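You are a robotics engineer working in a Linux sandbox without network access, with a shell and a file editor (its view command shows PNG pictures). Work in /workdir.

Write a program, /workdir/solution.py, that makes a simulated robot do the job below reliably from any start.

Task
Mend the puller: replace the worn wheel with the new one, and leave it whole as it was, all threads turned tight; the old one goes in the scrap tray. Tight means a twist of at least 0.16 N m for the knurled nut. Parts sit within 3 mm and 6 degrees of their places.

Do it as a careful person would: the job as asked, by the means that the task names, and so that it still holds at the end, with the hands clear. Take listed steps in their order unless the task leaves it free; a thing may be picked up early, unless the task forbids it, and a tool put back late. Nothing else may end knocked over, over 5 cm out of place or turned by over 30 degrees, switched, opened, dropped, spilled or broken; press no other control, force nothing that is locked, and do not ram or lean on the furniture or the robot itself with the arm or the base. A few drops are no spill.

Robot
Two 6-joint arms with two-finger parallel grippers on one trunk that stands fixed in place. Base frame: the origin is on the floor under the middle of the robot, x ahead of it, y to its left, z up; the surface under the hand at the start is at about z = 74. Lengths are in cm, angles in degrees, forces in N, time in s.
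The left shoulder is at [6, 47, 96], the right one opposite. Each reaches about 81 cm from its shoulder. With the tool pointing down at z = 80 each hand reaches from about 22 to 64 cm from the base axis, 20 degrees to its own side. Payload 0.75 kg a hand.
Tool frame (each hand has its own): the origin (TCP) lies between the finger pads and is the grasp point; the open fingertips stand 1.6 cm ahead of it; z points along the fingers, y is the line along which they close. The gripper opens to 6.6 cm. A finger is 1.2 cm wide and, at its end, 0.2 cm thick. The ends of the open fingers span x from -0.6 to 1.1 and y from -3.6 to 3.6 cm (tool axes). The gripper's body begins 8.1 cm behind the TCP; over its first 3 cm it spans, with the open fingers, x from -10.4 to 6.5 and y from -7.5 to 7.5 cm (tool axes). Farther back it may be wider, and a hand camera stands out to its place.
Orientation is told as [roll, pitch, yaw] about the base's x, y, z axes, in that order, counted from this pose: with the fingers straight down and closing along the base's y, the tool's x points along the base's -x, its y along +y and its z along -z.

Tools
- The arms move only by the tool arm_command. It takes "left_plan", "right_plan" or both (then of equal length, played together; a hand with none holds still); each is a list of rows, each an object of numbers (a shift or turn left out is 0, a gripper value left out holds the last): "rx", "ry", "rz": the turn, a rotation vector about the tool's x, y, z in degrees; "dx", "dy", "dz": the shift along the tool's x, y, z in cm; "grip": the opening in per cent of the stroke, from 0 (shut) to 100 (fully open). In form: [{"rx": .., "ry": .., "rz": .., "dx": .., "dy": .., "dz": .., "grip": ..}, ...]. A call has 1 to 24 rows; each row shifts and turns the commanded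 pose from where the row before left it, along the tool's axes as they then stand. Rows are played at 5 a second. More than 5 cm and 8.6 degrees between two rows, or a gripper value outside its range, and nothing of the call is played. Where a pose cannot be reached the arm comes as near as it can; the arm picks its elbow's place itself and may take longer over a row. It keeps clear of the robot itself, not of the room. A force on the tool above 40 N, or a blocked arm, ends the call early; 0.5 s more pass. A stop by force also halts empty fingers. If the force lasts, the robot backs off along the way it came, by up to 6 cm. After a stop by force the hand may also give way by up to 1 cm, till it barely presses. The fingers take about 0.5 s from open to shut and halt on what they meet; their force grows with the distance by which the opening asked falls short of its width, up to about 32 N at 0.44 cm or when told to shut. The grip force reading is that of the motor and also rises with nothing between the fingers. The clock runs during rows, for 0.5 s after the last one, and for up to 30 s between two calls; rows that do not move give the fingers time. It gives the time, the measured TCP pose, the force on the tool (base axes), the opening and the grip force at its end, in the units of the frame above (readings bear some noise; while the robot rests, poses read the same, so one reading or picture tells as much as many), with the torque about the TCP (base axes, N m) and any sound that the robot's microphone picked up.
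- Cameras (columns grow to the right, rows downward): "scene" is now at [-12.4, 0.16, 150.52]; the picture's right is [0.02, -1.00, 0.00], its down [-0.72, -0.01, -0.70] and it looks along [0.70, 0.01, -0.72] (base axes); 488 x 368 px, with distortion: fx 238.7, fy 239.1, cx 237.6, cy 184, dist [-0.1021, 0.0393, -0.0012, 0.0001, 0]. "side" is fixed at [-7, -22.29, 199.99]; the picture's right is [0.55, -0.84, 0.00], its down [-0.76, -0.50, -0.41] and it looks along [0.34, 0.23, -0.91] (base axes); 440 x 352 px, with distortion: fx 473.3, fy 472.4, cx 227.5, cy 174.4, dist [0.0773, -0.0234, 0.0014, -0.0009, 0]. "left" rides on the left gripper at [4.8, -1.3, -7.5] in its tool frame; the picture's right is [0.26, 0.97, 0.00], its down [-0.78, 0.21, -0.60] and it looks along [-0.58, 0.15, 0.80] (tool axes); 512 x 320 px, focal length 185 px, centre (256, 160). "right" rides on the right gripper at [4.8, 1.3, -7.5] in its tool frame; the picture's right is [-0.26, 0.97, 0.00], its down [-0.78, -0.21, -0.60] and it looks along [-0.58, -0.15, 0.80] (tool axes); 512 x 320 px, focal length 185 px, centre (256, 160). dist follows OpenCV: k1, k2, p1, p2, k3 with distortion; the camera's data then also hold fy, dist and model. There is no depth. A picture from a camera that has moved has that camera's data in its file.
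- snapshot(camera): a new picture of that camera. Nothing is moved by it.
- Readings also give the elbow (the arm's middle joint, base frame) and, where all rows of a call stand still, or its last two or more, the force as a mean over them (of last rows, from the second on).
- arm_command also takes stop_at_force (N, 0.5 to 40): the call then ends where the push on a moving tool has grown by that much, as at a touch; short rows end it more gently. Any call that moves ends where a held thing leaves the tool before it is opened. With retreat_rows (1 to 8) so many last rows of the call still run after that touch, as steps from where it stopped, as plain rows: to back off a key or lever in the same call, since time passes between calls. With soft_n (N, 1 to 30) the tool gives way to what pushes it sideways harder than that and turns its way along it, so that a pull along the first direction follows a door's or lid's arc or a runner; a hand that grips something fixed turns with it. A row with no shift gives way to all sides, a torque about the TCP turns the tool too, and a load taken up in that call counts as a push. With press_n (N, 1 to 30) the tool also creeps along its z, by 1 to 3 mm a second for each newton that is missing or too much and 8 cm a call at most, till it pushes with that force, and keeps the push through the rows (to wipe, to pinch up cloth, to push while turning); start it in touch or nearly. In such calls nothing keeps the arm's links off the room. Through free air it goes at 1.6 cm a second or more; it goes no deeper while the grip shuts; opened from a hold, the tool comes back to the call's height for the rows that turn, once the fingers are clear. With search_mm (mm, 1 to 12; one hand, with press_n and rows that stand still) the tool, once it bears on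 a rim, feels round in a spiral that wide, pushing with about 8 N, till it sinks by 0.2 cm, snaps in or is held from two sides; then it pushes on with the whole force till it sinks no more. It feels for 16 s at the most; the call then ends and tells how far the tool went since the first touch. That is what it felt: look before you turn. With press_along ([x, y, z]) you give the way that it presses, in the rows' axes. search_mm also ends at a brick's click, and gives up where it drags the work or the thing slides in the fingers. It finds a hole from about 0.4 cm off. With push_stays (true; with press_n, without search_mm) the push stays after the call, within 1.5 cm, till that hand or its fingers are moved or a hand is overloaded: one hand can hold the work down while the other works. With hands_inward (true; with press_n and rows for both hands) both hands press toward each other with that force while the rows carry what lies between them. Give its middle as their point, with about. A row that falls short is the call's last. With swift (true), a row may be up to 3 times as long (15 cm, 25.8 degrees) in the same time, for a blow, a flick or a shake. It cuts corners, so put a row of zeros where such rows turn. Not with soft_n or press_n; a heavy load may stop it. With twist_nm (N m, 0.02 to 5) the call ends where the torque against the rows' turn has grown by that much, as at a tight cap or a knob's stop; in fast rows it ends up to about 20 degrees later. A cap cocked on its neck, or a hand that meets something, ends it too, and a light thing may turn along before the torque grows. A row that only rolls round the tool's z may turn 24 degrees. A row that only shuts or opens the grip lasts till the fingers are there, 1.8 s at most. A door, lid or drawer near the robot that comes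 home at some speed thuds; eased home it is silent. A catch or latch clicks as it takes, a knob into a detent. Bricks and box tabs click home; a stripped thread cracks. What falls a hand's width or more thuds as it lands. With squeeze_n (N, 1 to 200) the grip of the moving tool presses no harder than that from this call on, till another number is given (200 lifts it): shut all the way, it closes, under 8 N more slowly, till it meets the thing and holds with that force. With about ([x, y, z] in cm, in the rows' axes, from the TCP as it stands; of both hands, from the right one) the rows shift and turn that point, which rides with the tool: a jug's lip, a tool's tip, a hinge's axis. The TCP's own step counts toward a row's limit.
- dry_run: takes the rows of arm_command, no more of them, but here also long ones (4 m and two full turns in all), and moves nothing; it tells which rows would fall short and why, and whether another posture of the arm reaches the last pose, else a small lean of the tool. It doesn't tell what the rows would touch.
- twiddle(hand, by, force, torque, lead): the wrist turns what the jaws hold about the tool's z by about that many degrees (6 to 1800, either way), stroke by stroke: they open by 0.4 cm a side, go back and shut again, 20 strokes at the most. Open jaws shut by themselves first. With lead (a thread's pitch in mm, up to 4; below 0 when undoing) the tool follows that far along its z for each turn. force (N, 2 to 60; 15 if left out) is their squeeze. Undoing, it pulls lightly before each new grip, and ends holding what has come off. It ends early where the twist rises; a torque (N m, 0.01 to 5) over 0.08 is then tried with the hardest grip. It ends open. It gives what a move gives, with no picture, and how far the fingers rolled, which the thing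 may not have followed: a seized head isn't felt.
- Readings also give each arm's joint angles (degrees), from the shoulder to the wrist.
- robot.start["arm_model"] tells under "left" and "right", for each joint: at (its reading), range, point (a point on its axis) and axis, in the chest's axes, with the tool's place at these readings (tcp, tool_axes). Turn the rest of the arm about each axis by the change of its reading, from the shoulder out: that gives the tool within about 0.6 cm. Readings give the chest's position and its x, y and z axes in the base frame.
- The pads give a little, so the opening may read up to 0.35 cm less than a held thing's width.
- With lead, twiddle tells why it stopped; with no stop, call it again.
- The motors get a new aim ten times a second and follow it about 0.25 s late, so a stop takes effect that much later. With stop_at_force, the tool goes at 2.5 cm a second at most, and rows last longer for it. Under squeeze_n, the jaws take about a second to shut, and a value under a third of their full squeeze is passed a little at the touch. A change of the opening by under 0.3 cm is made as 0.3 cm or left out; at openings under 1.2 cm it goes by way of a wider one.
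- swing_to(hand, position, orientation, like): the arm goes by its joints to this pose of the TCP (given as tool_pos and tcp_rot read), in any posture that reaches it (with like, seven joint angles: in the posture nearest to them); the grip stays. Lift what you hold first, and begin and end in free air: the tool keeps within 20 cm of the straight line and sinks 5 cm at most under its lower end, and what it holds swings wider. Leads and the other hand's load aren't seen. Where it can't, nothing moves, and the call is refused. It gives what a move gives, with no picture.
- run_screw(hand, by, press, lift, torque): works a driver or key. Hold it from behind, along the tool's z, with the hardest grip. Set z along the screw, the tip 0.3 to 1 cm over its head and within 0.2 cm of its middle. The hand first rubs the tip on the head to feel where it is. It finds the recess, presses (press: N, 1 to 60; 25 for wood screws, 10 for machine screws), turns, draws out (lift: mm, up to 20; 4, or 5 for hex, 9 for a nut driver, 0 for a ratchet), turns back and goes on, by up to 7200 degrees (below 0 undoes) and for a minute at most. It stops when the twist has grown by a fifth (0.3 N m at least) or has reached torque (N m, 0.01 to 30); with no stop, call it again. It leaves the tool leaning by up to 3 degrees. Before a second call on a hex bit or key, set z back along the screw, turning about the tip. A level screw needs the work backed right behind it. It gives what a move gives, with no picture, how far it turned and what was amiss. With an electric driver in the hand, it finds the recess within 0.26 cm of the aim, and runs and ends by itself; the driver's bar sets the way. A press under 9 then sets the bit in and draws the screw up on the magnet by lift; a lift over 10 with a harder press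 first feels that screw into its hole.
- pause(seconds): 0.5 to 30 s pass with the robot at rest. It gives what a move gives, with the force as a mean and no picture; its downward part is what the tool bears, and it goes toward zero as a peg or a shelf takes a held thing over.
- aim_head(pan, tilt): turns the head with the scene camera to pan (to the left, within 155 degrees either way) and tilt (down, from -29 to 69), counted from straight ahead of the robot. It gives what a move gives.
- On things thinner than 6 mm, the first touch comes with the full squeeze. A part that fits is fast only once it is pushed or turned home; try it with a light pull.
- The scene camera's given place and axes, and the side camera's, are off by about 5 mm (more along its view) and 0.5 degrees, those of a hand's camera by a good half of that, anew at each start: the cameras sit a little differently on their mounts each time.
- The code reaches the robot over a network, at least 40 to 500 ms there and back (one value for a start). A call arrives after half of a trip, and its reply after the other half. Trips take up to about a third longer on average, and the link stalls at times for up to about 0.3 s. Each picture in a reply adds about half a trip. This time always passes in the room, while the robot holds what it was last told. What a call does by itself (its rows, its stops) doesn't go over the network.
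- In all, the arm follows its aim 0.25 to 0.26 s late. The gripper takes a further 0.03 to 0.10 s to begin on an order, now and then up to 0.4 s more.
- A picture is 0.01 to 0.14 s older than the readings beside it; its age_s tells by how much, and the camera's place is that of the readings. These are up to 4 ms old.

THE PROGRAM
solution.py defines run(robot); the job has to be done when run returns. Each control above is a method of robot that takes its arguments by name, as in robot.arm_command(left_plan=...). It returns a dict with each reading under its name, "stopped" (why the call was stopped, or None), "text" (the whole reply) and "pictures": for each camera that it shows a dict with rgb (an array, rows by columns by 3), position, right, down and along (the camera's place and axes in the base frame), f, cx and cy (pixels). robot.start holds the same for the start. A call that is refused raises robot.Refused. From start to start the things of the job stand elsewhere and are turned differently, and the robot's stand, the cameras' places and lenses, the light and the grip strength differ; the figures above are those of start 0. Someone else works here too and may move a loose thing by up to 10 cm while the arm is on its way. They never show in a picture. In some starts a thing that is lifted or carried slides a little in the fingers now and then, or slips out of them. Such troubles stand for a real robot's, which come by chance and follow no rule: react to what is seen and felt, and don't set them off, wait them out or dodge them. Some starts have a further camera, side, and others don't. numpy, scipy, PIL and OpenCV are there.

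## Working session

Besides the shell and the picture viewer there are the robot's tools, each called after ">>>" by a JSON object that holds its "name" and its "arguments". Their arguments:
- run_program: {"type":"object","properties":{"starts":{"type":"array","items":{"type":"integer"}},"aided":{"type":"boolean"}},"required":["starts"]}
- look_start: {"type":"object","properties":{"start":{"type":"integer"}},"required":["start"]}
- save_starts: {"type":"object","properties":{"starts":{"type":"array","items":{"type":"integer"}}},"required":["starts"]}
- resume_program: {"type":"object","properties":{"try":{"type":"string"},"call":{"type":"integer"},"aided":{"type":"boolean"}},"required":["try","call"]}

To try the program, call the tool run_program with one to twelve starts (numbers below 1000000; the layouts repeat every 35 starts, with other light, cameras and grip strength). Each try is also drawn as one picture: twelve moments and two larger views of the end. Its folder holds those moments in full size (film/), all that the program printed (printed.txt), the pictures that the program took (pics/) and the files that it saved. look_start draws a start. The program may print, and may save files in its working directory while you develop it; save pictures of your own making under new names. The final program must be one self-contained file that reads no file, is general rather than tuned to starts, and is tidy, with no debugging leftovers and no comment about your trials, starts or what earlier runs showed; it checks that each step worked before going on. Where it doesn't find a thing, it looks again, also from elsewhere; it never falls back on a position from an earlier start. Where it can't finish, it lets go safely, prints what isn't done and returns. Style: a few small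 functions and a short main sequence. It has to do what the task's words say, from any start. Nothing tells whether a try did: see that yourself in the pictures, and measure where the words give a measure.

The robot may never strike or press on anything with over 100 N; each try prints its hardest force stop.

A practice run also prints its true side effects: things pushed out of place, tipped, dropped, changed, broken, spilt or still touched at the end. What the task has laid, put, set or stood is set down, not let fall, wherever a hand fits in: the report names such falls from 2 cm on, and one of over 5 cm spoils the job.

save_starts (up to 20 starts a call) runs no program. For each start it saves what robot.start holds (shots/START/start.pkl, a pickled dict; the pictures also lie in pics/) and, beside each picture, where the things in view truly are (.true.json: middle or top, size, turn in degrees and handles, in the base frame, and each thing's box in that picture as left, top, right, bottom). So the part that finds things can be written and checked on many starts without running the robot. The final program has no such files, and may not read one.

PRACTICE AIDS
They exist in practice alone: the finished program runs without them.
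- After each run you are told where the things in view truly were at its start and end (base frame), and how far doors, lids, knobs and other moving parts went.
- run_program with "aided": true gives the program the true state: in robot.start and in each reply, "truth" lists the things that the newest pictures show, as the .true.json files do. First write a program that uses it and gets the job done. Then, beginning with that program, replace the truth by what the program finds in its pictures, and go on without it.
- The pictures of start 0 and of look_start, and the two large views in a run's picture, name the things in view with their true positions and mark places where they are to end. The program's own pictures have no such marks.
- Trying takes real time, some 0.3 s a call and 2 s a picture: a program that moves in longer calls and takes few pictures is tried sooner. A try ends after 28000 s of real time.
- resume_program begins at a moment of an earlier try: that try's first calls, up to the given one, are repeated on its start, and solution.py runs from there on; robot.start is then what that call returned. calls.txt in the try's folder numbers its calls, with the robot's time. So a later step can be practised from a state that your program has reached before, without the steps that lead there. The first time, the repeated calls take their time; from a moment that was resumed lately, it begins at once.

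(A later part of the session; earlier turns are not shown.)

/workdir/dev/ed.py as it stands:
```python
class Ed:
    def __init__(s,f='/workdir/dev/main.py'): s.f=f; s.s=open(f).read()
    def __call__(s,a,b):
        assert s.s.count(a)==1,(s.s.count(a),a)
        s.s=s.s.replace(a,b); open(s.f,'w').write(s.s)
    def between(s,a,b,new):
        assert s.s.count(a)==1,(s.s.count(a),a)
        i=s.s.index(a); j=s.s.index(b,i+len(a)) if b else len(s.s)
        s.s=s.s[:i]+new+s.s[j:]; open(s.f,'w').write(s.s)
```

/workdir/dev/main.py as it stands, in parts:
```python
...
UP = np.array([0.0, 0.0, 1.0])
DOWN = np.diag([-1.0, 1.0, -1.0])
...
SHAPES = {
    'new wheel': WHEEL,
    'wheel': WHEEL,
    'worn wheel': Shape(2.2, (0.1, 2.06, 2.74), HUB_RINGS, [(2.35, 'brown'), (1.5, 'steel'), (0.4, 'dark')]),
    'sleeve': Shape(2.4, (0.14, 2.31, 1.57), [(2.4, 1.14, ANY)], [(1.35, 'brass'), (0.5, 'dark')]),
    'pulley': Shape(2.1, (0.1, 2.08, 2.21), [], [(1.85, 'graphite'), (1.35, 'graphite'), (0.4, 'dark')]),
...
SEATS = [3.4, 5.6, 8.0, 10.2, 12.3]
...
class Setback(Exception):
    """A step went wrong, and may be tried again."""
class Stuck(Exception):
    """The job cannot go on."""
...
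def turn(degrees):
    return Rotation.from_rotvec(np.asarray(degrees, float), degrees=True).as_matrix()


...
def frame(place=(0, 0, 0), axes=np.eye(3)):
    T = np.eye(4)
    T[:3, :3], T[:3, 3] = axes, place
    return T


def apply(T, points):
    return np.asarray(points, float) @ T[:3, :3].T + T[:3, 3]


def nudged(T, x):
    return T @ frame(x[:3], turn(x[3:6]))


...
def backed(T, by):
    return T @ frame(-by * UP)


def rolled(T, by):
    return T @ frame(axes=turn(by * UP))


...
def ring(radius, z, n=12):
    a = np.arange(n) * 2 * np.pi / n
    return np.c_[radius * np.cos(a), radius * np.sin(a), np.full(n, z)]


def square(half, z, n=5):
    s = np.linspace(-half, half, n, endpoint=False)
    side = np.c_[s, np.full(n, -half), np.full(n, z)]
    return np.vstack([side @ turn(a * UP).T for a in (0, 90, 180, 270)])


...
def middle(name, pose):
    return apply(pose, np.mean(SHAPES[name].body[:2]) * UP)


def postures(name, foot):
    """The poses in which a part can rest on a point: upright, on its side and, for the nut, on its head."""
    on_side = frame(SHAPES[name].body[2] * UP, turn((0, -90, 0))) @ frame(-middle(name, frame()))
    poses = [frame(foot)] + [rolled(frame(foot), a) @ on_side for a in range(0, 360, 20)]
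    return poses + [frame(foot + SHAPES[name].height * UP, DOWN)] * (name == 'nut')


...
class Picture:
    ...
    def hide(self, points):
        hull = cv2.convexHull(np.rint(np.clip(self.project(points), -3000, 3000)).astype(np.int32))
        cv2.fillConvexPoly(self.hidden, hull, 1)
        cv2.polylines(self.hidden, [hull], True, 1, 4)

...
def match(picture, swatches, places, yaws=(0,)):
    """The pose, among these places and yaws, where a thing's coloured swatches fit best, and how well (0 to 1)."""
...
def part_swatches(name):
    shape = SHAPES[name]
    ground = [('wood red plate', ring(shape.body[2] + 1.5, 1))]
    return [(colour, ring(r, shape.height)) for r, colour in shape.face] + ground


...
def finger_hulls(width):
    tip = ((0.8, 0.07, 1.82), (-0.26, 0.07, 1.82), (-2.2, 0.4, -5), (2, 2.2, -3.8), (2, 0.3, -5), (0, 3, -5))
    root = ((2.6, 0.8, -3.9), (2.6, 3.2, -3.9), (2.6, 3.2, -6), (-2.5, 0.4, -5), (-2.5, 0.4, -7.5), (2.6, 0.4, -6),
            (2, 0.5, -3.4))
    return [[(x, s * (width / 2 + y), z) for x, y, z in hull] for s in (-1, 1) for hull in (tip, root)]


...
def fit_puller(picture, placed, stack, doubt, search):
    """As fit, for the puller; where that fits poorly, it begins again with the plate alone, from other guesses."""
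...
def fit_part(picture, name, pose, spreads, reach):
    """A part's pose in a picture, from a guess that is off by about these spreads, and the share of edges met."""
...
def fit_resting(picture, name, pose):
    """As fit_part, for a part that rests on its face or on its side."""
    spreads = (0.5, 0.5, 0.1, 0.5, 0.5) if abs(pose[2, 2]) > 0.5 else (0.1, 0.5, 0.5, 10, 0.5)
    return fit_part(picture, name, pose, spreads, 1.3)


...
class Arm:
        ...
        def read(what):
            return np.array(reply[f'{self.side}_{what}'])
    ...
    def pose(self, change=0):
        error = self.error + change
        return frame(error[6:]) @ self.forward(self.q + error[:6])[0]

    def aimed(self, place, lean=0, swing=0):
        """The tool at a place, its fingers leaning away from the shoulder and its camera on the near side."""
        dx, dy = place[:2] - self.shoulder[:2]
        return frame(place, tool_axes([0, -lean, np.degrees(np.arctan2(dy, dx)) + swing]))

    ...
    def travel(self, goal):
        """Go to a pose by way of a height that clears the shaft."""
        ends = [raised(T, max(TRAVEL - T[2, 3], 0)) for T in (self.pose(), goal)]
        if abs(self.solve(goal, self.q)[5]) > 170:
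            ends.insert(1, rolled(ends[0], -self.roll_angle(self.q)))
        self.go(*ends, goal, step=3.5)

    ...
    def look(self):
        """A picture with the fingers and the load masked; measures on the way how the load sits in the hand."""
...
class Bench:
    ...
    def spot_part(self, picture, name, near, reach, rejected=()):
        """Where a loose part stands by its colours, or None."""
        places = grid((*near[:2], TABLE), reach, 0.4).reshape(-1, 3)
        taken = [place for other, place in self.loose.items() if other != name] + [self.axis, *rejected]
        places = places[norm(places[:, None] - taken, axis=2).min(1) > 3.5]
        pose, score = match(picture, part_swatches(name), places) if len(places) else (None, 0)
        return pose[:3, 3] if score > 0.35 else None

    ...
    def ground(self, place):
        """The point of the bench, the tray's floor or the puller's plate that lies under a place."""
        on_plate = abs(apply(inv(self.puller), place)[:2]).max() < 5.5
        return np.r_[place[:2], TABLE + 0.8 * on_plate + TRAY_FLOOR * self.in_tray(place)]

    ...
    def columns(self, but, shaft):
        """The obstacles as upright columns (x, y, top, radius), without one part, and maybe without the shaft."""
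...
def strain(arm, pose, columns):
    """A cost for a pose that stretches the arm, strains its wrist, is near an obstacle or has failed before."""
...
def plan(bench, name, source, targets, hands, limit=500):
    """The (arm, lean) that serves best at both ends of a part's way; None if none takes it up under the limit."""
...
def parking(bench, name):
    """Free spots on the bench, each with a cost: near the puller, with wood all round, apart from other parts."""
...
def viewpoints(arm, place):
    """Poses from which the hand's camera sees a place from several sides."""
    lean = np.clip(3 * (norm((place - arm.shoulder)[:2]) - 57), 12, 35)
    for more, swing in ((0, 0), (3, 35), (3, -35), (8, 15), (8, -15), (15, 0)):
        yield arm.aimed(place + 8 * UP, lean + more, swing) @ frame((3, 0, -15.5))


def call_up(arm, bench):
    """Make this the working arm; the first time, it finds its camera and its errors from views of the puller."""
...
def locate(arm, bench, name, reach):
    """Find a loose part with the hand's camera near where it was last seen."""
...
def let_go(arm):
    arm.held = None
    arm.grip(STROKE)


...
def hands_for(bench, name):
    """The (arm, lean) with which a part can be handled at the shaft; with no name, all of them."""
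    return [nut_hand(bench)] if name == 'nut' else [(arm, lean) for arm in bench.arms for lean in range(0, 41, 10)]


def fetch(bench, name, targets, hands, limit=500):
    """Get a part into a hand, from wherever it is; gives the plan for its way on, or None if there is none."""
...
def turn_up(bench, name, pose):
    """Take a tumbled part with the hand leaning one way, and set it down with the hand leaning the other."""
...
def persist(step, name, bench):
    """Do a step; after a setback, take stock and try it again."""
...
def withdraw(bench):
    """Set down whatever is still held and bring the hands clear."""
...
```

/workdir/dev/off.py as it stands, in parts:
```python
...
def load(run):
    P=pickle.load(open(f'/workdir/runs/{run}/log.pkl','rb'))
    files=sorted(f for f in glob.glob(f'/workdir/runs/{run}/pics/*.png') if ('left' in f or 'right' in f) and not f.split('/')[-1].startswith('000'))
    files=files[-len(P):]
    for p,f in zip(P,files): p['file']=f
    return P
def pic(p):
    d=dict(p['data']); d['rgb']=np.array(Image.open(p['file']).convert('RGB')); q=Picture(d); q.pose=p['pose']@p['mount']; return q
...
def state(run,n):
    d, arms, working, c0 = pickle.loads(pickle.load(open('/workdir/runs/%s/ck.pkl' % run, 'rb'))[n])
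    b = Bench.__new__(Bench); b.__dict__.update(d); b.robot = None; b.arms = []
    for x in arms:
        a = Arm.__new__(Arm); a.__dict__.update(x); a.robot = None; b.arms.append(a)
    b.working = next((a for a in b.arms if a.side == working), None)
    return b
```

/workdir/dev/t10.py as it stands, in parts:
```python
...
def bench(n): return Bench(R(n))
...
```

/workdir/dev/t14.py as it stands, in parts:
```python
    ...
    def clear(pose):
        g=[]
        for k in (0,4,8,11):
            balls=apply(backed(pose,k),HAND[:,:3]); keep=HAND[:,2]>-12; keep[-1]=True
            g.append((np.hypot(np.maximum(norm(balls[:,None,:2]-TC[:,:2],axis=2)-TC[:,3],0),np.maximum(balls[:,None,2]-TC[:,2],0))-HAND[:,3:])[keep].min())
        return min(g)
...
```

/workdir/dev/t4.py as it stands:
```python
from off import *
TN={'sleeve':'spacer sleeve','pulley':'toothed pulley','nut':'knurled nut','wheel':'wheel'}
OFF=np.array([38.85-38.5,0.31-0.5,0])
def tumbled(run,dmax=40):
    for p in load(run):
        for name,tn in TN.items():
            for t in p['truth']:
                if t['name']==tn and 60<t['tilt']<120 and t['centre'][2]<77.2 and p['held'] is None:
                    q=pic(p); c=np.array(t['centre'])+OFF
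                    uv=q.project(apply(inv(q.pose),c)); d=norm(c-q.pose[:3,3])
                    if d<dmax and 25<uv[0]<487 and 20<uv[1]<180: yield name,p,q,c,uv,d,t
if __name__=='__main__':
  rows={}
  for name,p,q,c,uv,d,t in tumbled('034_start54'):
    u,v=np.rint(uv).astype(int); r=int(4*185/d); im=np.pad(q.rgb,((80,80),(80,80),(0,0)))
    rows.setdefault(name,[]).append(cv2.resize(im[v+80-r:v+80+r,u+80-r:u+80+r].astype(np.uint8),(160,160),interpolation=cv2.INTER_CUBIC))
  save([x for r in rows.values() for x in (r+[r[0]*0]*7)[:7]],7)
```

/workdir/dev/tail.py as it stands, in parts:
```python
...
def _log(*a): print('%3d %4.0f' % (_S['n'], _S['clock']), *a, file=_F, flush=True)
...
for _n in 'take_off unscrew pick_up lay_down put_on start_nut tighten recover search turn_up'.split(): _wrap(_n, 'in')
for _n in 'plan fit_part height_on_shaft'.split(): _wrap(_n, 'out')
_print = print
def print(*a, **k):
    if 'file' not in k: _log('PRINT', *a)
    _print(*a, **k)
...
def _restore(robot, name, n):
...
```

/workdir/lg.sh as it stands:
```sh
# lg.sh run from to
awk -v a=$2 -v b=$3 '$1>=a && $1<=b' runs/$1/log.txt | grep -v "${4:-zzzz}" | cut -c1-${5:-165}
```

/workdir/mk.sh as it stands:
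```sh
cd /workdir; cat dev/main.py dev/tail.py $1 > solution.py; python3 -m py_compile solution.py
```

View /workdir/v/a.png

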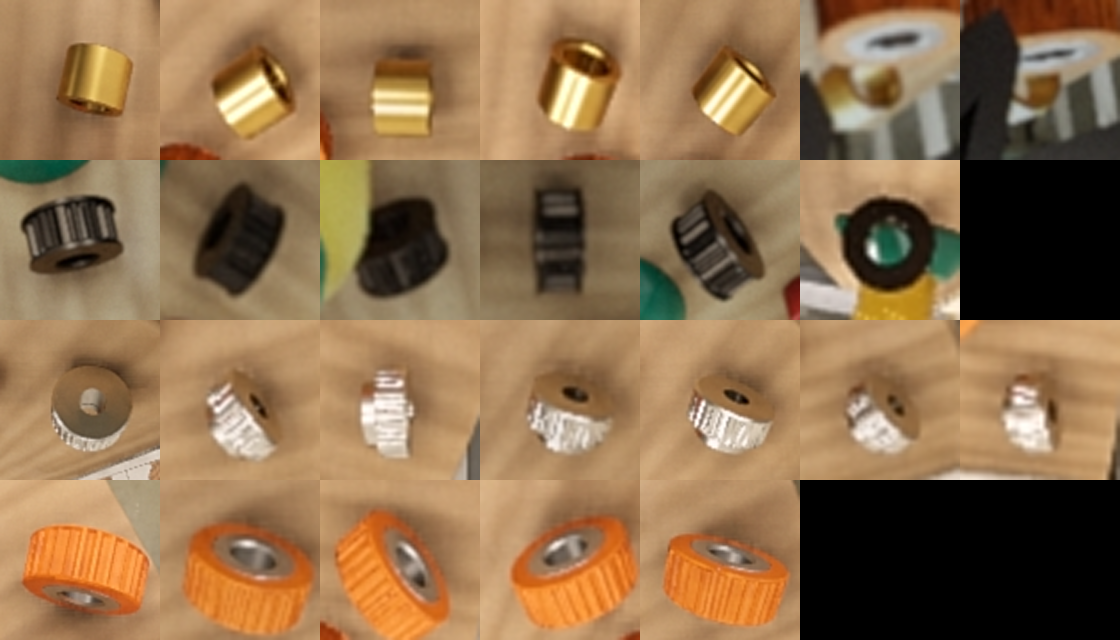

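```bash
cd /workdir; python3 - <<'E'
import sys
sys.path.insert(0,'/workdir/dev')
from ed import Ed
e=Ed()
e.between('''def part_swatches(name):''','''# ---------------------------------------------------------------- edge models''','''def part_swatches(name, on_side):
    shape, radius = SHAPES[name], SHAPES[name].body[2]
    if on_side:
        return [(shape.face[0][1], ring(0.7, 1.6 * radius)), ('wood red plate', ring(radius + 1.5, radius))]
    return [(colour, ring(r, shape.height)) for r, colour in shape.face] + [('wood red plate', ring(radius + 1.5, 1))]


''')
e('''near, reach, rejected=()):''','''near, reach, rejected=(), on_side=False):''')
e('''        """Where a loose part stands by its colours, or None."""''','''        """Where a loose part stands, or lies on its side, by its colours; or None."""''')
e('''match(picture, part_swatches(name), places)''','''match(picture, part_swatches(name, on_side), places)''')
e.between('''def search(arm, bench, name):''','''def quarter_turns''','''def discern(picture, bench, name, near, reach, rejected):
    """The pose of a part that rests in any posture near a place, or None."""
    fits, tried = [(None, 0.62)], list(rejected)
    for on_side in (False, True) * 2:
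        rough = bench.spot_part(picture, name, near, reach, tried, on_side)
        if rough is not None:
            fits += [fit_resting(picture, name, pose) for pose in postures(name, bench.ground(rough))]
            tried += [rough] * on_side
    return max(fits, key=lambda found: found[1])[0]


def search(arm, bench, name):
    """Look for a loose part from several sides, round its last place and then round the puller; gives its pose."""
    raise Stuck(f'the {name} is not to be found')


''')
E
cat > dev/t5.py <<'E'
from t4 import *
import time
b=state('032_start54',154)
for name,p,q,c,uv,d,t in tumbled('034_start54'):
    if c[2]<75.5 : continue
    b.loose={}
    for hull in finger_hulls(p['width']): q.hide(apply(inv(p['mount']),hull))
    out=[]
    for side in (False,True):
        r=b.spot_part(q,name,c+(1,1,0),5 ,(),side)
        if r is None: out.append('none'); continue
        t0=time.time(); F=[fit_resting(q,name,T) for T in postures(name,b.ground(r))]; k=np.argmax([f[1] for f in F]); T=F[k][0]
        h=np.degrees(np.arctan2(T[1,2],T[0,2])); opp=max([f[1] for f in F[1:19] if f[0][:3,2]@T[:3,2]<0.8]+[0])
        out.append('rough %.1f best %.2f (up %.2f other %.2f) k%d err %.1f head %.0f'%(norm((r-c)[:2]),F[k][1],F[0][1],opp,k,norm((middle(name,T)-c)[:2]),h))
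    print(name,p['n'],'%.0f'%d,t['yaw'],*out,sep=' | ')
print(time.time()-t0)
E
cd dev; python3 t5.py
```

```text
sleeve | 169 | 18 | 170.0 | rough 0.8 best 0.76 (up 0.55 other 0.69) k14 err 0.7 head 79 | rough 0.7 best 0.76 (up 0.54 other 0.69) k14 err 0.7 head 80
sleeve | 171 | 30 | 170.0 | rough 1.4 best 0.67 (up 0.43 other 0.60) k10 err 0.1 head -10 | rough 0.8 best 0.85 (up 0.46 other 0.79) k9 err 0.8 head -21
sleeve | 173 | 29 | 170.0 | rough 1.4 best 0.77 (up 0.56 other 0.66) k13 err 0.4 head 73 | rough 0.7 best 0.89 (up 0.59 other 0.76) k14 err 0.2 head 75
sleeve | 175 | 30 | 170.0 | rough 2.0 best 0.84 (up 0.49 other 0.73) k1 err 0.4 head 177 | rough 1.3 best 0.82 (up 0.54 other 0.81) k10 err 1.0 head -8
sleeve | 177 | 20 | 170.0 | rough 1.7 best 0.69 (up 0.54 other 0.68) k5 err 0.8 head -100 | rough 1.2 best 0.69 (up 0.55 other 0.68) k5 err 0.8 head -100
sleeve | 180 | 34 | 170.0 | rough 2.7 best 0.71 (up 0.42 other 0.59) k11 err 2.6 head 24 | rough 4.4 best 0.59 (up 0.59 other 0.57) k0 err 4.4 head -123
sleeve | 182 | 28 | 170.0 | rough 0.6 best 0.65 (up 0.50 other 0.63) k8 err 1.1 head -37 | rough 4.4 best 0.54 (up 0.53 other 0.50) k2 err 3.3 head -168
pulley | 192 | 17 | 1.0 | rough 0.8 best 0.84 (up 0.43 other 0.82) k15 err 0.4 head 91 | rough 0.4 best 0.84 (up 0.47 other 0.81) k15 err 0.4 head 91
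pulley | 194 | 30 | 1.0 | rough 0.6 best 0.84 (up 0.40 other 0.84) k5 err 0.2 head -89 | rough 0.0 best 0.84 (up 0.45 other 0.84) k5 err 0.2 head -88
pulley | 196 | 30 | 1.0 | rough 0.5 best 0.83 (up 0.40 other 0.83) k6 err 0.4 head -89 | rough 0.4 best 0.83 (up 0.47 other 0.83) k6 err 0.4 head -89
pulley | 198 | 30 | 1.0 | rough 0.4 best 0.93 (up 0.34 other 0.93) k5 err 0.2 head -88 | rough 0.5 best 0.93 (up 0.32 other 0.93) k5 err 0.2 head -88
pulley | 200 | 20 | 1.0 | rough 0.4 best 0.90 (up 0.41 other 0.90) k5 err 0.3 head -89 | rough 0.4 best 0.90 (up 0.36 other 0.90) k5 err 0.3 head -89
nut | 215 | 15 | 20.0 | rough 3.6 best 0.77 (up 0.35 other 0.52) k16 err 1.2 head 115 | rough 2.6 best 0.82 (up 0.36 other 0.53) k16 err 1.1 head 114
nut | 217 | 29 | 20.0 | rough 5.5 best 0.71 (up 0.33 other 0.67) k15 err 5.1 head 90 | rough 0.9 best 0.85 (up 0.69 other 0.69) k16 err 0.7 head 110
nut | 219 | 29 | 20.0 | rough 5.7 best 0.27 (up 0.18 other 0.27) k6 err 5.1 head -84 | rough 0.8 best 0.76 (up 0.59 other 0.63) k15 err 0.8 head 106
sleeve | 221 | 37 | 170.0 | rough 1.3 best 0.77 (up 0.39 other 0.52) k5 err 0.7 head -100 | rough 1.3 best 0.83 (up 0.44 other 0.75) k5 err 0.7 head -100
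nut | 221 | 29 | 20.0 | rough 8.5 best 0.71 (up 0.43 other 0.56) k14 err 9.5 head 73 | rough 1.0 best 0.83 (up 0.52 other 0.74) k16 err 0.6 head 108
nut | 223 | 19 | 20.0 | rough 6.0 best 0.54 (up 0.34 other 0.53) k15 err 7.2 head 103 | rough 1.0 best 0.79 (up 0.59 other 0.55) k15 err 0.7 head 108
pulley | 227 | 35 | 1.0 | rough 5.2 best 0.70 (up 0.26 other 0.67) k4 err 4.3 head -96 | rough 5.5 best 0.58 (up 0.28 other 0.54) k8 err 5.2 head -42
sleeve | 237 | 20 | 170.0 | rough 3.2 best 0.56 (up 0.33 other 0.53) k14 err 2.5 head 70 | rough 1.8 best 0.72 (up 0.41 other 0.63) k5 err 0.7 head -102
wheel | 237 | 16 | -134.0 | none | rough 1.2 best 0.96 (up 0.30 other 0.85) k17 err 0.7 head 135
sleeve | 239 | 32 | 170.0 | rough 0.7 best 0.80 (up 0.57 other 0.77) k4 err 0.8 head -100 | rough 1.4 best 0.83 (up 0.45 other 0.76) k4 err 0.8 head -101
nut | 239 | 36 | 20.0 | rough 6.1 best 0.80 (up 0.32 other 0.71) k15 err 6.5 head 88 | rough 1.1 best 0.85 (up 0.63 other 0.72) k16 err 0.8 head 113
wheel | 239 | 29 | -134.0 | rough 1.2 best 0.90 (up 0.32 other 0.52) k8 err 0.7 head -45 | rough 1.0 best 0.91 (up 0.43 other 0.84) k7 err 0.8 head -45
nut | 241 | 37 | 20.0 | rough 0.6 best 0.73 (up 0.57 other 0.71) k17 err 0.7 head 149 | rough 0.9 best 0.69 (up 0.54 other 0.69) k13 err 0.7 head 78
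wheel | 241 | 28 | -134.0 | rough 1.8 best 0.79 (up 0.41 other 0.73) k8 err 0.9 head -44 | rough 1.4 best 0.89 (up 0.42 other 0.75) k7 err 0.8 head -46
sleeve | 243 | 35 | 170.0 | rough 2.0 best 0.84 (up 0.66 other 0.74) k4 err 0.8 head -101 | rough 1.2 best 0.93 (up 0.57 other 0.86) k10 err 1.1 head -7
nut | 243 | 33 | 20.0 | rough 6.2 best 0.64 (up 0.34 other 0.56) k14 err 6.4 head 72 | rough 1.1 best 0.92 (up 0.57 other 0.68) k15 err 0.7 head 108
wheel | 243 | 28 | -134.0 | rough 1.1 best 0.95 (up 0.39 other 0.51) k8 err 0.8 head -46 | rough 1.0 best 0.93 (up 0.40 other 0.79) k7 err 0.8 head -47
sleeve | 245 | 23 | 170.0 | rough 1.5 best 0.82 (up 0.45 other 0.78) k10 err 1.4 head -9 | rough 0.8 best 0.77 (up 0.53 other 0.77) k14 err 0.8 head 79
nut | 245 | 26 | 20.0 | rough 2.7 best 0.72 (up 0.72 other 0.66) k0 err 2.7 head -163 | rough 1.0 best 0.69 (up 0.42 other 0.68) k4 err 1.6 head -105
wheel | 245 | 18 | -134.0 | rough 6.4 best 0.58 (up 0.38 other 0.44) k11 err 7.5 head 13 | rough 0.9 best 0.81 (up 0.36 other 0.72) k8 err 0.8 head -43
0.40067100524902344
```

```bash
cd /workdir; python3 - <<'E'
import sys
sys.path.insert(0,'/workdir/dev')
from ed import Ed
e=Ed()
e.between('''def postures(name, foot):''','''# ---------------------------------------------------------------- pictures''','''def postures(name, foot, on_side):
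    """The poses in which a part can rest on a point, on its side or on a face; only the nut's two faces differ."""
    if on_side:
        lying = frame(SHAPES[name].body[2] * UP, turn((0, -90, 0))) @ frame(-middle(name, frame()))
        return [rolled(frame(foot), a) @ lying for a in range(0, 360, 20)]
    return [frame(foot)] + [frame(foot + SHAPES[name].height * UP, DOWN)] * (name == 'nut')


''')
e.between('''def discern(picture''','''def quarter_turns''','''def discern(picture, bench, name, near, reach, rejected):
    """The pose of a part that rests in any posture near a place, or None."""
    best, best_share = None, 0.6
    for on_side in (False, True):
        tried = list(rejected)
        while len(tried) < len(rejected) + 3:
            rough = bench.spot_part(picture, name, near, reach, tried, on_side)
            if rough is None:
                break
            tried.append(rough)
            for posture in postures(name, bench.ground(rough), on_side):
                pose, share = fit_resting(picture, name, posture)
                if share - 0.08 * on_side > best_share:
                    best, best_share = pose, share - 0.08 * on_side
    return best


def glance(arm, bench, name, view, near, reach, rejected=()):
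    """The pose of a part as seen from a viewpoint, or None; the hand goes there only if the viewpoint is clear."""
    if strain(arm, view, bench.columns(name, True)) < 40:
        call_up(arm, bench)
        arm.travel(view)
        return discern(arm.look(), bench, name, near, reach, rejected)


def search(bench, name):
    """Look for a loose part round its last place, then all round the puller; gives its pose as seen from close by."""
    rejected = []
    for place in [bench.loose[name], *(bench.axis + ring(14, 0, 5))]:
        arm = min(bench.arms, key=lambda arm: norm(arm.shoulder - place) - 15 * (arm is bench.working))
        for view in list(viewpoints(arm, place))[:3]:
            pose = glance(arm, bench, name, view, place, 18, rejected)
            if pose is not None:
                foot = bench.ground(middle(name, pose))
                how = plan(bench, name, None, [(foot, 0)], hands_for(bench, None))
                pose = how and glance(how.arm, bench, name, backed(how.end, 11), foot, 3)
                if pose is not None:
                    bench.loose[name] = bench.ground(middle(name, pose))
                    return pose
                rejected += [foot] * (place is not bench.loose[name])
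    raise Stuck(f'the {name} is not to be found')


''')
e('''        search(arm, bench, name)
''','''        for _ in range(4):
            pose = search(bench, name)
            if pose[2, 2] > 0.9:
                break
            turn_up(bench, name, pose)
''')
E
cat > dev/t6.py <<'E'
from off import *
import collections
from multiprocessing import Pool
TN={'spacer sleeve':'sleeve','toothed pulley':'pulley','knurled nut':'nut','wheel':'wheel','worn wheel':'worn wheel'}
def one(run):
    P=load(run); out=[]; b=state(run,30); c0=[x for x in P[0]['truth'] if x['name']=='knurled nut'][0]['centre']
    off=np.r_[P[0]['puller'][:2,3]-c0[:2],0]
    for p in P:
        if p['held']: continue
        for t in p['truth']:
            if t['name'] in TN and t['centre'][2]<76 and t['tilt']<5:
                name=TN[t['name']]; c=np.array(t['centre'])+off; T=inv(p['pose']); l=apply(T,c)
                if abs(l[:2]).max()<3 and 9<l[2]<15:
                    q=pic(p); b.loose={}
                    for hull in finger_hulls(p['width']): q.hide(apply(inv(p['mount']),hull))
                    s=[]
                    for side in (False,True):
                        r=b.spot_part(q,name,c,3,(),side)
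                        f=[0,0] if r is None else [fit_resting(q,name,T)[1] for T in postures(name,b.ground(r),side)]
                        s+=[max(f)] if side else [f[0],f[1] if len(f)>1 else 0]
                    out.append((name,run,p['n'],s))
    return out
runs=[d.split('/')[-1] for d in sorted(glob.glob('/workdir/runs/03[02]_*'))]
R=sum(Pool(8).map(one,runs),[])
for name in TN.values():
    S=np.array([r[3] for r in R if r[0]==name]); d=S[:,0]-S[:,2]
    print(name,len(S),'up',np.percentile(S[:,0],[0,10,50]),'up-side',np.sort(d)[:6],'up-inv',np.sort(S[:,0]-S[:,1])[:3])
E
cd dev; python3 t6.py
```

```text
sleeve 16 up [0.72 0.78 0.88] up-side [0.07 0.11 0.19 0.23 0.26 0.26] up-inv [0.72 0.77 0.79]
pulley 17 up [0.9  0.94 0.97] up-side [0.36 0.36 0.38 0.39 0.39 0.41] up-inv [0.9  0.93 0.94]
nut 17 up [0.79 0.82 0.89] up-side [0.23 0.3  0.3  0.3  0.3  0.33] up-inv [0.36 0.36 0.38]
wheel 35 up [0.85 0.87 0.9 ] up-side [0.26 0.3  0.37 0.39 0.41 0.41] up-inv [0.85 0.85 0.86]Traceback (most recent call last):
  File "/workdir/dev/t6.py", line 26, in <module>
    S=np.array([r[3] for r in R if r[0]==name]); d=S[:,0]-S[:,2]
                                                   ~^^^^^
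IndexError: too many indices for array: array is 1-dimensional, but 2 were indexed
```

```bash
cd /workdir; python3 - <<'E'
import sys
sys.path.insert(0,'/workdir/dev')
from ed import Ed
e=Ed()
e('''                if share - 0.08 * on_side > best_share:
                    best, best_share = pose, share - 0.08 * on_side
''','''                if share - 0.04 * on_side > best_share:
                    best, best_share = pose, share - 0.04 * on_side
''')
e('''    rejected = []
    for place in [bench.loose[name], *(bench.axis + ring(14, 0, 5))]:
        arm = min(bench.arms, key=lambda arm: norm(arm.shoulder - place) - 15 * (arm is bench.working))
''','''    for place in [bench.loose[name], *(bench.axis + ring(14, 0, 5))]:
        arm = min(bench.arms, key=lambda arm: norm(arm.shoulder - place) - 15 * (arm is bench.working))
        rejected = []
''')
e('''                rejected += [foot] * (place is not bench.loose[name])
''','''                rejected.append(foot)
''')
E
cat > dev/x1.py <<'E'

def _run(robot):
    bench = _restore(robot, '034_start54', 244)
    for name in ('new wheel', 'sleeve', 'wheel', 'pulley', 'nut'):
        persist(install, name, bench)
    withdraw(bench)
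E
sed -i "s/'plan fit_part height_on_shaft'/'plan fit_part height_on_shaft discern'/" dev/tail.py; sh mk.sh dev/x1.py; tail -2 runs/034_start54/calls.txt
```

```text
244 438.0 s arm_command
245 438.1 s snapshot
```

>>> {"name": "resume_program", "arguments": {"try": "034_start54", "call": 244, "aided": true}}

```text
start 54: the program ran to its end; ended at 953 s after 296 calls; force stops 0; side effects: none; picture: runs/035_start54/film.png
truly, at the start (base frame, cm): wheel middle [40.9, 13.5, 75.1], turned -174.0 degrees; spacer sleeve middle [38.5, 0.5, 80.8], turned -90.0 degrees; wheel middle [38.5, 0.5, 83.1], turned -90.0 degrees; toothed pulley middle [38.5, 0.5, 85.2], turned -90.0 degrees; knurled nut middle [38.5, 0.5, 87.3], turned -90.0 degrees; worn wheel middle [38.5, 0.5, 78.5], turned -90.0 degrees; scrap tray top [39.5, -14.7, 74.4], turned -90.0 degrees; binding thread cone middle [28.5, -29.2, 82.4], turned -40.0 degrees; binding thread cone middle [41.0, -29.2, 82.4], turned 10.0 degrees; scrap tray middle [39.5, -14.7, 75.5], turned -90.0 degrees; binding thread cone middle [53.5, -29.2, 82.4], turned -90.0 degrees; square post middle [50.0, -39.7, 86.6], turned -90.0 degrees
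truly, at the end (base frame, cm): wheel middle [38.5, 0.5, 78.5], turned -106.0 degrees; spacer sleeve middle [38.5, 0.5, 80.8], turned 94.0 degrees; wheel middle [38.5, 0.5, 83.1], turned -132.0 degrees; toothed pulley middle [38.5, 0.5, 85.2], turned -73.0 degrees; knurled nut middle [38.5, 0.5, 87.4], turned -17.0 degrees; worn wheel middle [39.9, -14.3, 75.5], turned -114.0 degrees; scrap tray top [39.6, -14.6, 74.4], turned -90.0 degrees; binding thread cone middle [28.5, -29.2, 82.4], turned -40.0 degrees; binding thread cone middle [41.0, -29.2, 82.4], turned 10.0 degrees; square post middle [50.0, -39.7, 86.6], turned -90.0 degrees; square post middle [56.0, -39.7, 86.6], turned -90.0 degrees; binding thread cone middle [53.5, -29.2, 82.4], turned -90.0 degrees; scrap tray middle [39.6, -14.6, 75.5], turned -90.0 degrees; thread guide bar middle [27.0, -58.2, 75.8], turned -90.0 degrees; bar rest middle [27.0, -58.2, 74.7], turned -90.0 degrees; post holder middle [53.0, -39.7, 75.6], turned 0.0 degrees
truly, parts that move: door lever turns from 0 (shut) to 40 (open) degrees: -0 at the start, -0 to -0 on the way, -0 at the end
Setback: the new wheel slipped out of the fingers.
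Setback: the sleeve is not where it was.
Setback: the wheel is not where it was.
Setback: the wheel is not where it was.
Setback: the left arm was held up on its way.
Setback: the pulley is not where it was.
Setback: the nut is not where it was.
Setback: the stack does not look as it should.
```

```bash
cd /workdir; sh lg.sh 035_start54 0 999 "match\|move\|fit_part\|plan\|grip\|roll\|push\|held est\|fit9 share 0.[789]\|torque grew\|height_on" 150 | grep -v "TRUE.*tilt [0-9] yaw [-0-9.]*$" | cut -c1-150 | head -70
```

```text
244    0 == pick_up left  new wheel 30 45
246  441    TRUE wheel [ 2.4 13.   0. ] tilt 0 yaw -174.0; spacer sleeve [-11.4   6.4   0. ] tilt 180 yaw 76.0; wheel [-5.1 18.   1.7] tilt 90 yaw 46.
252  450    !! ['stopped in row 4 (left hand): the held thing left the tool; the commanded pose is now the measured one']
252  450 PRINT Setback: the new wheel slipped out of the fingers.
252  450 == recover  new wheel
256  456    TRUE wheel [ 2.4 13.3  0. ] tilt 0 yaw -172.0; wheel [-5.2 18.   1.7] tilt 90 yaw 46.0
256  456 == search  new wheel
258  459    discern new wheel -> [41.87 13.28 73.98]
260  462    discern new wheel -> [41.84 13.31 73.97]
260  462 == pick_up left  new wheel 30 -45
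270  477 == put_on left  [38.85  0.31 79.78]
272  482    TRUE wheel [-8.4  4.1 16.1] tilt 1 yaw -105.0; wheel [-6.1 17.   1.7] tilt 90 yaw 46.0
286  502 == pick_up left  sleeve 10 15
288  505 PRINT Setback: the sleeve is not where it was.
288  505 == recover  sleeve
290  508 == search  sleeve
292  509    discern sleeve -> [28.05  6.64 74.01]
294  513    discern sleeve -> [28.    6.62 74.01]
294  513 == pick_up left  sleeve 10 -15
302  523 == put_on left  [39.2   0.25 82.  ]
304  526    TRUE spacer sleeve [-2.8  4.  17.2] tilt 180 yaw 97.0
306  528    TRUE spacer sleeve [ 0.1  0.1 17. ] tilt 180 yaw 97.0
319  547    TRUE spacer sleeve [0.  0.  5.6] tilt 180 yaw 94.0
319  547 == pick_up left  wheel 10 45
321  551 PRINT Setback: the wheel is not where it was.
321  551 == recover  wheel
323  554 == search  wheel
325  556    discern wheel -> [32.72 17.89 76.79]
327  560    discern wheel -> [34.29 16.3  76.8 ]
327  560 == turn_up  wheel [34.29 16.3  76.8 ]
340  584 == search  wheel
342  588    discern wheel -> [27.41  0.99 73.99]
344  592    discern wheel -> [27.32  1.03 73.99]
344  592 == pick_up left  wheel 10 -15
348  597 PRINT Setback: the wheel is not where it was.
348  597 == recover  wheel
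350  600 == search  wheel
352  602    discern wheel -> [24.96 -6.18 74.  ]
354  607    discern wheel -> [24.94 -6.12 74.  ]
354  607 == pick_up left  wheel 20 -45
361  616    !! ["left hand out of reach, approached as far as the arm can: row 1 (row 1: the arm would meet the robot's body; short by 0.4 cm and 1.0 
361  616 PRINT Setback: the left arm was held up on its way.
361  616 == recover  wheel
363  619 == search  wheel
365  622    discern wheel -> [24.94 -6.18 73.99]
368  630    discern wheel -> [24.98 -6.29 73.99]
368  630 == pick_up right  wheel 20 60
376  645 == put_on right  [39.11 -0.17 84.42]
392  670 == pick_up left  pulley 40 -15
394  675 PRINT Setback: the pulley is not where it was.
394  675 == recover  pulley
396  678 == search  pulley
399  684    discern pulley -> [ 28.23 -19.81  76.2 ]
402  693    discern pulley -> [ 28.15 -19.37  76.31]
402  693 == turn_up  pulley [ 28.15 -19.37  76.31]
415  723 == search  pulley
417  727    discern pulley -> [28.25 -2.32 74.01]
419  730    discern pulley -> [28.41 -2.31 74.04]
419  730 == pick_up right  pulley 10 0
427  740 == put_on right  [39.21 -0.04 86.6 ]
441  761 == pick_up left  nut 0 75
443  765 PRINT Setback: the nut is not where it was.
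443  765 == recover  nut
445  768 == search  nut
447  772    discern nut -> [50.12 17.5  75.8 ]
449  776    discern nut -> [49.97 17.5  75.84]
449  776 == turn_up  nut [49.97 17.5  75.84]
462  800 == search  nut
464  804    discern nut -> [33.37 15.04 74.  ]
466  808    discern nut -> [33.28 15.06 73.99]
```

```bash
cd /workdir; sh lg.sh 035_start54 466 500 "match\|plan\|grip\|roll" 170 | head -48; sh lg.sh 035_start54 532 999 "match\|plan\|grip\|roll\|move" 170
```

```text
466  808    fit_part nut -> ([33.28 15.06 73.99],0.83)
466  808    fit_part nut -> ([33.43 15.05 76.05],0.45)
466  808    fit_part nut -> ([34.6  15.03 75.81],0.41)
466  808    fit_part nut -> ([34.56 15.54 75.82],0.43)
466  808    fit_part nut -> ([34.35 15.99 75.81],0.38)
466  808    fit_part nut -> ([34.1  16.33 75.8 ],0.45)
466  808    fit_part nut -> ([33.77 16.52 75.81],0.39)
466  808    fit_part nut -> ([32.67 16.84 75.8 ],0.49)
466  808    fit_part nut -> ([32.68 15.4  75.81],0.35)
466  808    fit_part nut -> ([32.31 14.79 75.8 ],0.33)
466  808    fit_part nut -> ([31.71 15.55 75.82],0.47)
466  808    fit_part nut -> ([32.59 15.56 75.8 ],0.37)
466  808    fit_part nut -> ([32.49 15.35 75.81],0.36)
466  808    fit_part nut -> ([32.56 14.94 75.81],0.31)
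466  808    fit_part nut -> ([32.37 13.54 75.8 ],0.51)
466  808    fit_part nut -> ([32.94 13.45 75.8 ],0.38)
466  808    fit_part nut -> ([33.62 13.59 75.81],0.38)
466  808    fit_part nut -> ([34.1  13.74 75.78],0.39)
466  808    fit_part nut -> ([34.39 14.23 75.79],0.47)
466  808    fit_part nut -> ([34.7  14.44 75.8 ],0.36)
466  808    discern nut -> [33.28 15.06 73.99]
466  808 == pick_up left  nut 0 30
467  810    l move [-6.02 14.95 13.32] miss [ 0.07 -0.12 -0.05] 0.3 F [ 0.  -0.8  3. ] w 6.55
468  810    fit_part nut -> ([33.24 15.06 73.99],0.83)
469  812    l move [-6.06 14.95  6.32] miss [-0.06  0.14 -0.07] 0.1 F [ 0.6 -0.6  2.4] w 6.55
470  812    fit_part nut -> ([33.22 15.04 73.98],0.85)
471  814    l move [-6.08 14.93  3.82] miss [-0.12  0.15 -0.08] 0.5 F [-0.7  3.5  2.3] w 6.55
472  815    l move [-6.08 14.93  2.32] miss [ 0.06 -0.19  0.16] 0.3 F [-1.   1.1  3.3] w 6.55
474  818    l move [-5.93 14.72  5.41] miss [-0.03  0.05 -0.27] 0.8 F [ 0.3 -0.3 -5.3] w 3.67
474  818 == start_nut left  [39.31  0.11 88.62]
475  821    l move [-1.32  1.99 19.89] miss [-0.15  0.09  0.32] 0.5 F [-5.7  8.8 -2.8] w 3.67
476  821    TRUE knurled nut [-1.7  2.4 17.9] tilt 1 yaw 30.0
476  821    held est [-1.59  2.23 17.8 ] load [0.24 0.01 2.41]
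476  821    fit_part nut -> ([37.72  2.32 91.8 ],0.88)
476  821    fit_part nut -> ([37.74  2.33 91.77],0.88)
476  821    fit9 share 0.61 [-0.01 -0.12 -0.18 -0.02  0.21  0.06  0.01 -0.01 -0.  ]
476  821 PRINT Setback: the stack does not look as it should.
476  821 == recover  nut
477  823    l move [-1.47  2.08 20.21] miss [ 0.   -0.02  0.01] 0.0 F [-4.7  7.  -2.5] w 3.67
479  826    l move [-3.56  5.02 22.54] miss [-0.01  0.11 -0.45] 0.8 F [ 5.3 -7.6 -0.3] w 3.67
480  826    TRUE knurled nut [-3.7  5.2 19.7] tilt 11 yaw 30.0
480  826    held est [-3.42  4.93 19.67] load [0.22 0.   2.42]
480  826    fit_part nut -> ([35.89  5.04 93.67],0.88)
480  826    fit_part nut -> ([35.91  5.04 93.64],0.89)
480  826    fit9 share 0.93 [-0.    0.07  0.    0.02  0.21  0.05  0.09 -0.14  0.03]
480  826 == start_nut left  [39.31  0.11 88.62]
481  829    l move [-2.25  1.22 19.87] miss [ 0.06 -0.12  0.5 ] 0.7 F [-5.   8.2 -2.8] w 3.67
482  829    TRUE knurled nut [-2.5  1.3 18.1] tilt 2 yaw 60.0
537  946    TRUE knurled nut [ 0.   0.  12.4] tilt 0 yaw -17.0
537  946    fit9 share 0.91 [ 0.02  0.21 -0.32 -0.04  0.15 -0.17 -0.08 -0.05 -0.06]
537  946    fit_part nut -> ([39.29  0.13 86.34],0.95)
537  946    height_on_shaft nut -> 12.34
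```

```bash
cd /workdir; cat > dev/x2.py <<'E'

def _stress(robot, run, n, seed, names):
    bench = _restore(robot, run, n)
    rng = np.random.default_rng(seed)
    for name in names:
        try:
            def up(bench, name): return fetch(bench, name, parking(bench, name), hands_for(bench, None))
            how = persist(up, name, bench); arm = how.arm
            a = rng.uniform(0, 2 * np.pi); spot = bench.spots[rng.choice(np.flatnonzero((norm(bench.spots - bench.axis, axis=1) < 16) & (norm(bench.spots - arm.shoulder, axis=1) < 56)))]
            arm.travel(arm.aimed(spot + 19 * UP, np.clip(arm.lean + rng.choice([-1, 1]) * rng.uniform(15, 45), -15, 60), rng.uniform(-60, 60)))
            let_go(arm); _log('DROP', name, spot - _S['axis']); t0 = _S['clock']
            first = [1]
            def again(bench, name):
                if first: first.pop(); raise Setback('dropped')
                if not locate(bench.working, bench, name, 2): raise Setback('not upright')
            persist(again, name, bench)
            _log('RESULT ok', name, '%.0f s' % (_S['clock'] - t0))
        except (Stuck, Setback) as s:
            _log('RESULT FAIL', name, s); bench.loose.pop(name, None); names = [x for x in names if x != name]
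            if bench.working.held: break
            return
def _run(robot):
    _stress(robot, '032_start54', 154, 1, ['nut', 'sleeve', 'pulley', 'nut', 'wheel', 'nut', 'pulley', 'sleeve', 'nut'])
E
cat > st.py <<'E'
import sys,re
L=open('/workdir/runs/%s/log.txt'%sys.argv[1]).read().split('\n'); name=None; out=''
for l in L:
    if 'DROP' in l: name=l.split()[3]; last=None; out+='\n'+l.split()[0]+' '+name+' '+l[l.index('['):]
    if name and 'TRUE' in l:
        for t in l.split('TRUE')[1].split(';'):
            if name in t and 'worn' not in t:
                v=[float(x) for x in re.findall(r'\[(.*?)\]',t)[0].split()]; tilt=int(float(t.split('tilt')[1].split()[0]))
                key=(round(v[0]/3),round(v[1]/3),round(tilt/45))
                if key!=last and v[2]<4 and not(name=='wheel' and abs(v[0]-2.4)+abs(v[1]-13)<0.5): out+=' T(%.0f,%.0f;%d)'%(v[0],v[1],tilt); last=key
    if 'discern' in l: out+=' -' if 'None' in l else ' +'
    if '== turn_up' in l: out+=' TURN'
    if 'PRINT' in l and 'dropped' not in l: out+=' <'+l.split('PRINT')[1].replace('Setback: ','')[:45]+'>'
    if '!!' in l: out+=' !!'+l.split('!!')[1][:80]
    if 'RESULT' in l: out+=' => '+l.split('RESULT')[1]; name=None
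    if 'Error' in l: out+=l
print(out)
E
sh mk.sh dev/x2.py
```

```text
(no output)
```

>>> {"name": "resume_program", "arguments": {"try": "032_start54", "call": 154, "aided": true}}

```text
start 54: the program ran to its end; ended at 480 s after 104 calls; force stops 0; side effects: puller spacer on the floor; picture: runs/036_start54/film.png
truly, at the start (base frame, cm): wheel middle [40.9, 13.5, 75.1], turned -174.0 degrees; spacer sleeve middle [38.5, 0.5, 80.8], turned -90.0 degrees; wheel middle [38.5, 0.5, 83.1], turned -90.0 degrees; toothed pulley middle [38.5, 0.5, 85.2], turned -90.0 degrees; knurled nut middle [38.5, 0.5, 87.3], turned -90.0 degrees; worn wheel middle [38.5, 0.5, 78.5], turned -90.0 degrees; scrap tray top [39.5, -14.7, 74.4], turned -90.0 degrees; binding thread cone middle [28.5, -29.2, 82.4], turned -40.0 degrees; binding thread cone middle [41.0, -29.2, 82.4], turned 10.0 degrees; scrap tray middle [39.5, -14.7, 75.5], turned -90.0 degrees; binding thread cone middle [53.5, -29.2, 82.4], turned -90.0 degrees; square post middle [50.0, -39.7, 86.6], turned -90.0 degrees
truly, at the end (base frame, cm): wheel middle [40.9, 13.5, 75.1], turned -175.0 degrees; spacer sleeve middle [28.2, 22.8, 1.2], turned -151.0 degrees; wheel middle [28.1, 1.9, 75.1], turned -98.0 degrees; toothed pulley middle [28.6, -7.1, 75.0], turned -60.0 degrees; knurled nut middle [35.3, 19.0, 75.0], turned 27.0 degrees; worn wheel middle [39.9, -14.3, 75.5], turned -114.0 degrees; scrap tray top [39.6, -14.6, 74.4], turned -90.0 degrees; binding thread cone middle [41.0, -29.2, 82.4], turned 10.0 degrees; scrap tray middle [39.6, -14.6, 75.5], turned -90.0 degrees; binding thread cone middle [28.5, -29.2, 82.4], turned -40.0 degrees; binding thread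 cone middle [53.5, -29.2, 82.4], turned -90.0 degrees; square post middle [50.0, -39.7, 86.6], turned -90.0 degrees; square post middle [56.0, -39.7, 86.6], turned -90.0 degrees; puller leaflet middle [64.9, 0.7, 87.3], turned -88.0 degrees; post holder middle [53.0, -39.7, 75.6], turned 0.0 degrees; cone holder middle [52.0, -49.2, 75.7], turned -90.0 degrees
truly, parts that move: door lever turns from 0 (shut) to 40 (open) degrees: -0 at the start, -0 to -0 on the way, -0 at the end
Setback: the nut slipped out of the fingers.
Setback: dropped.
Setback: dropped.
```

```bash
cd /workdir; python3 st.py 036_start54
```

```text
 !! ['stopped in row 4 (left hand): the held thing left the tool; the commanded pos < the nut slipped out of the fingers.> + + !! ['heard: thud']
181 nut [-7.5 13.5  0. ] T(-3,18;0) + + =>  ok nut 12 s !! ['heard: thud, thud']
200 sleeve [-4.5 10.5  0. ] !! ['heard: thud'] T(-10,22;0) + - - - - + + - - - - + - + - - - - - + - - - =>  FAIL sleeve the sleeve is not to be found
```

```bash
cd /workdir; python3 - <<'E'
s=open('dev/x2.py').read()
s=s.replace("    for name in names:\n","    for name in names:\n        if name not in bench.loose: continue\n")
s=s.replace("            if bench.working.held: break\n            return\n","            if bench.working.held: break\n")
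s=s.replace("rng.uniform(15, 45)","rng.uniform(8, 35)").replace("154, 1, [","154, 2, ['pulley', 'nut', 'sleeve', 'wheel', 'pulley', ")
open('dev/x2.py','w').write(s)
E
sh mk.sh dev/x2.py
```

```text
(no output)
```

>>> {"name": "resume_program", "arguments": {"try": "032_start54", "call": 154, "aided": true}}

```text
start 54: the program ran to its end; ended at 299 s after 15 calls; force stops 0; side effects: none; picture: runs/037_start54/film.png
truly, at the start (base frame, cm): wheel middle [40.9, 13.5, 75.1], turned -174.0 degrees; spacer sleeve middle [38.5, 0.5, 80.8], turned -90.0 degrees; wheel middle [38.5, 0.5, 83.1], turned -90.0 degrees; toothed pulley middle [38.5, 0.5, 85.2], turned -90.0 degrees; knurled nut middle [38.5, 0.5, 87.3], turned -90.0 degrees; worn wheel middle [38.5, 0.5, 78.5], turned -90.0 degrees; scrap tray top [39.5, -14.7, 74.4], turned -90.0 degrees; binding thread cone middle [28.5, -29.2, 82.4], turned -40.0 degrees; binding thread cone middle [41.0, -29.2, 82.4], turned 10.0 degrees; scrap tray middle [39.5, -14.7, 75.5], turned -90.0 degrees; binding thread cone middle [53.5, -29.2, 82.4], turned -90.0 degrees; square post middle [50.0, -39.7, 86.6], turned -90.0 degrees
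truly, at the end (base frame, cm): wheel middle [40.9, 13.5, 75.1], turned -174.0 degrees; spacer sleeve middle [49.0, 9.3, 75.2], turned -74.0 degrees; wheel middle [28.1, 1.9, 75.1], turned -98.0 degrees; toothed pulley middle [26.1, -7.3, 75.0], turned -137.0 degrees; knurled nut middle [31.2, 15.0, 75.0], turned 45.0 degrees; worn wheel middle [39.9, -14.3, 75.5], turned -114.0 degrees; scrap tray top [39.6, -14.6, 74.4], turned -90.0 degrees; scrap tray middle [39.6, -14.6, 75.5], turned -90.0 degrees; binding thread cone middle [41.0, -29.2, 82.4], turned 10.0 degrees; binding thread cone middle [28.5, -29.2, 82.4], turned -40.0 degrees; puller leaflet middle [64.9, 0.7, 87.3], turned -88.0 degrees; binding thread cone middle [53.5, -29.2, 82.4], turned -90.0 degrees; square post middle [50.0, -39.7, 86.6], turned -90.0 degrees; square post middle [56.0, -39.7, 86.6], turned -90.0 degrees; post holder middle [53.0, -39.7, 75.6], turned 0.0 degrees
Setback: dropped.
KeyError: 'pulley'
```

```bash
cd /workdir; python3 st.py 037_start54 | sed "s/ !! \['heard[^]]*\]//g"
```

```text
164 pulley [-12.   -7.5   0. ] T(-12,-8;0)KeyError: 'pulley' < KeyError: 'pulley'>169  298 PRINT KeyError: 'pulley'
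```

```bash
cd /workdir; sh lg.sh 037_start54 166 169 "match\|move" 150 | head; cat > dev/t7.py <<'E'
# false "on the shaft" answers: ask for the next part in pictures where it is truly absent
from off import *
from multiprocessing import Pool
ORDER=['worn wheel','sleeve','wheel','pulley','nut']
def one(run):
    out=[]; b=state(run,30)
    for p in load(run):
        d=norm((p['pose']@p['mount'])[:3,3]-b.axis); k=len(p['stack'])
        if p['held'] or k>4 or apply(inv(p['pose']),b.axis+8*UP)[2]<8 or norm(apply(inv(p['pose']),b.axis+8*UP)[:2])>6: continue
        q=pic(p)
        for hull in finger_hulls(p['width']): q.hide(apply(inv(p['mount']),hull))
        x,_,s=fit_puller(q,lambda x: inv(nudged(q.pose,x))@p['puller'],dict(zip(p['stack'],SEATS)),np.diag(np.square([.3,.3,.3,1,1,1])),8)
        if s<0.64: continue
        q.pose=nudged(q.pose,x)
        for true,name,z in [(0,ORDER[k],SEATS[k]+0.5*(k==4))]+[(1,p['stack'][-1],SEATS[k-1]) for _ in range(k>0)]:
            T,sh=fit_part(q,name,frame(b.axis+z*UP),(0.06,0.06,0.5,1,1),0.7); out.append((true,name,sh,T[2,3]-74-z))
    return out
runs=[d.split('/')[-1] for d in sorted(glob.glob('/workdir/runs/03[02]_*'))]
R=sum(Pool(8).map(one,runs),[])
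for name in ORDER:
    A=sorted([(round(float(r[2]),2),round(float(r[3]),1)) for r in R if r[:2]==(0,name)])[::-1]; B=sorted([round(float(r[2]),2) for r in R if r[:2]==(1,name)])
    print(name,len(A),'absent',A[:5],'present',len(B),B[:4])
E
cd dev; python3 t7.py
```

```text
168  298    TRUE toothed pulley [-12.4   -7.8   -0.05] tilt 0 yaw -137.0
168  298    fit9 share 0.93 [-0.02  0.02  0.22 -0.25 -0.16  0.46 -0.02  0.06 -0.01]
168  298    fit_part pulley -> ([39.27  0.09 76.35],0.51)
168  298    height_on_shaft pulley -> 2.35
169  298 Traceback (most recent call last):
169  298 PRINT KeyError: 'pulley'
worn wheel 4 absent [(0.31, -0.4), (0.31, -0.8), (0.3, -0.8), (0.27, -0.8)] present 63 [0.7, 0.8, 0.81, 0.81]
sleeve 79 absent [(0.84, -0.0), (0.54, -0.7), (0.51, -0.7), (0.5, -0.9), (0.49, -0.7)] present 34 [0.4, 0.55, 0.74, 0.76]
wheel 34 absent [(0.87, -0.1), (0.49, -1.7), (0.41, 0.1), (0.41, -0.7), (0.37, -0.3)] present 35 [0.47, 0.85, 0.85, 0.86]
pulley 35 absent [(0.89, 0.0), (0.51, -1.3), (0.42, -1.1), (0.41, -1.2), (0.38, 0.5)] present 38 [0.53, 0.53, 0.55, 0.56]
nut 38 absent [(0.94, 0.6), (0.93, 0.6), (0.93, 0.6), (0.92, 0.6), (0.48, 0.4)] present 0 []
```

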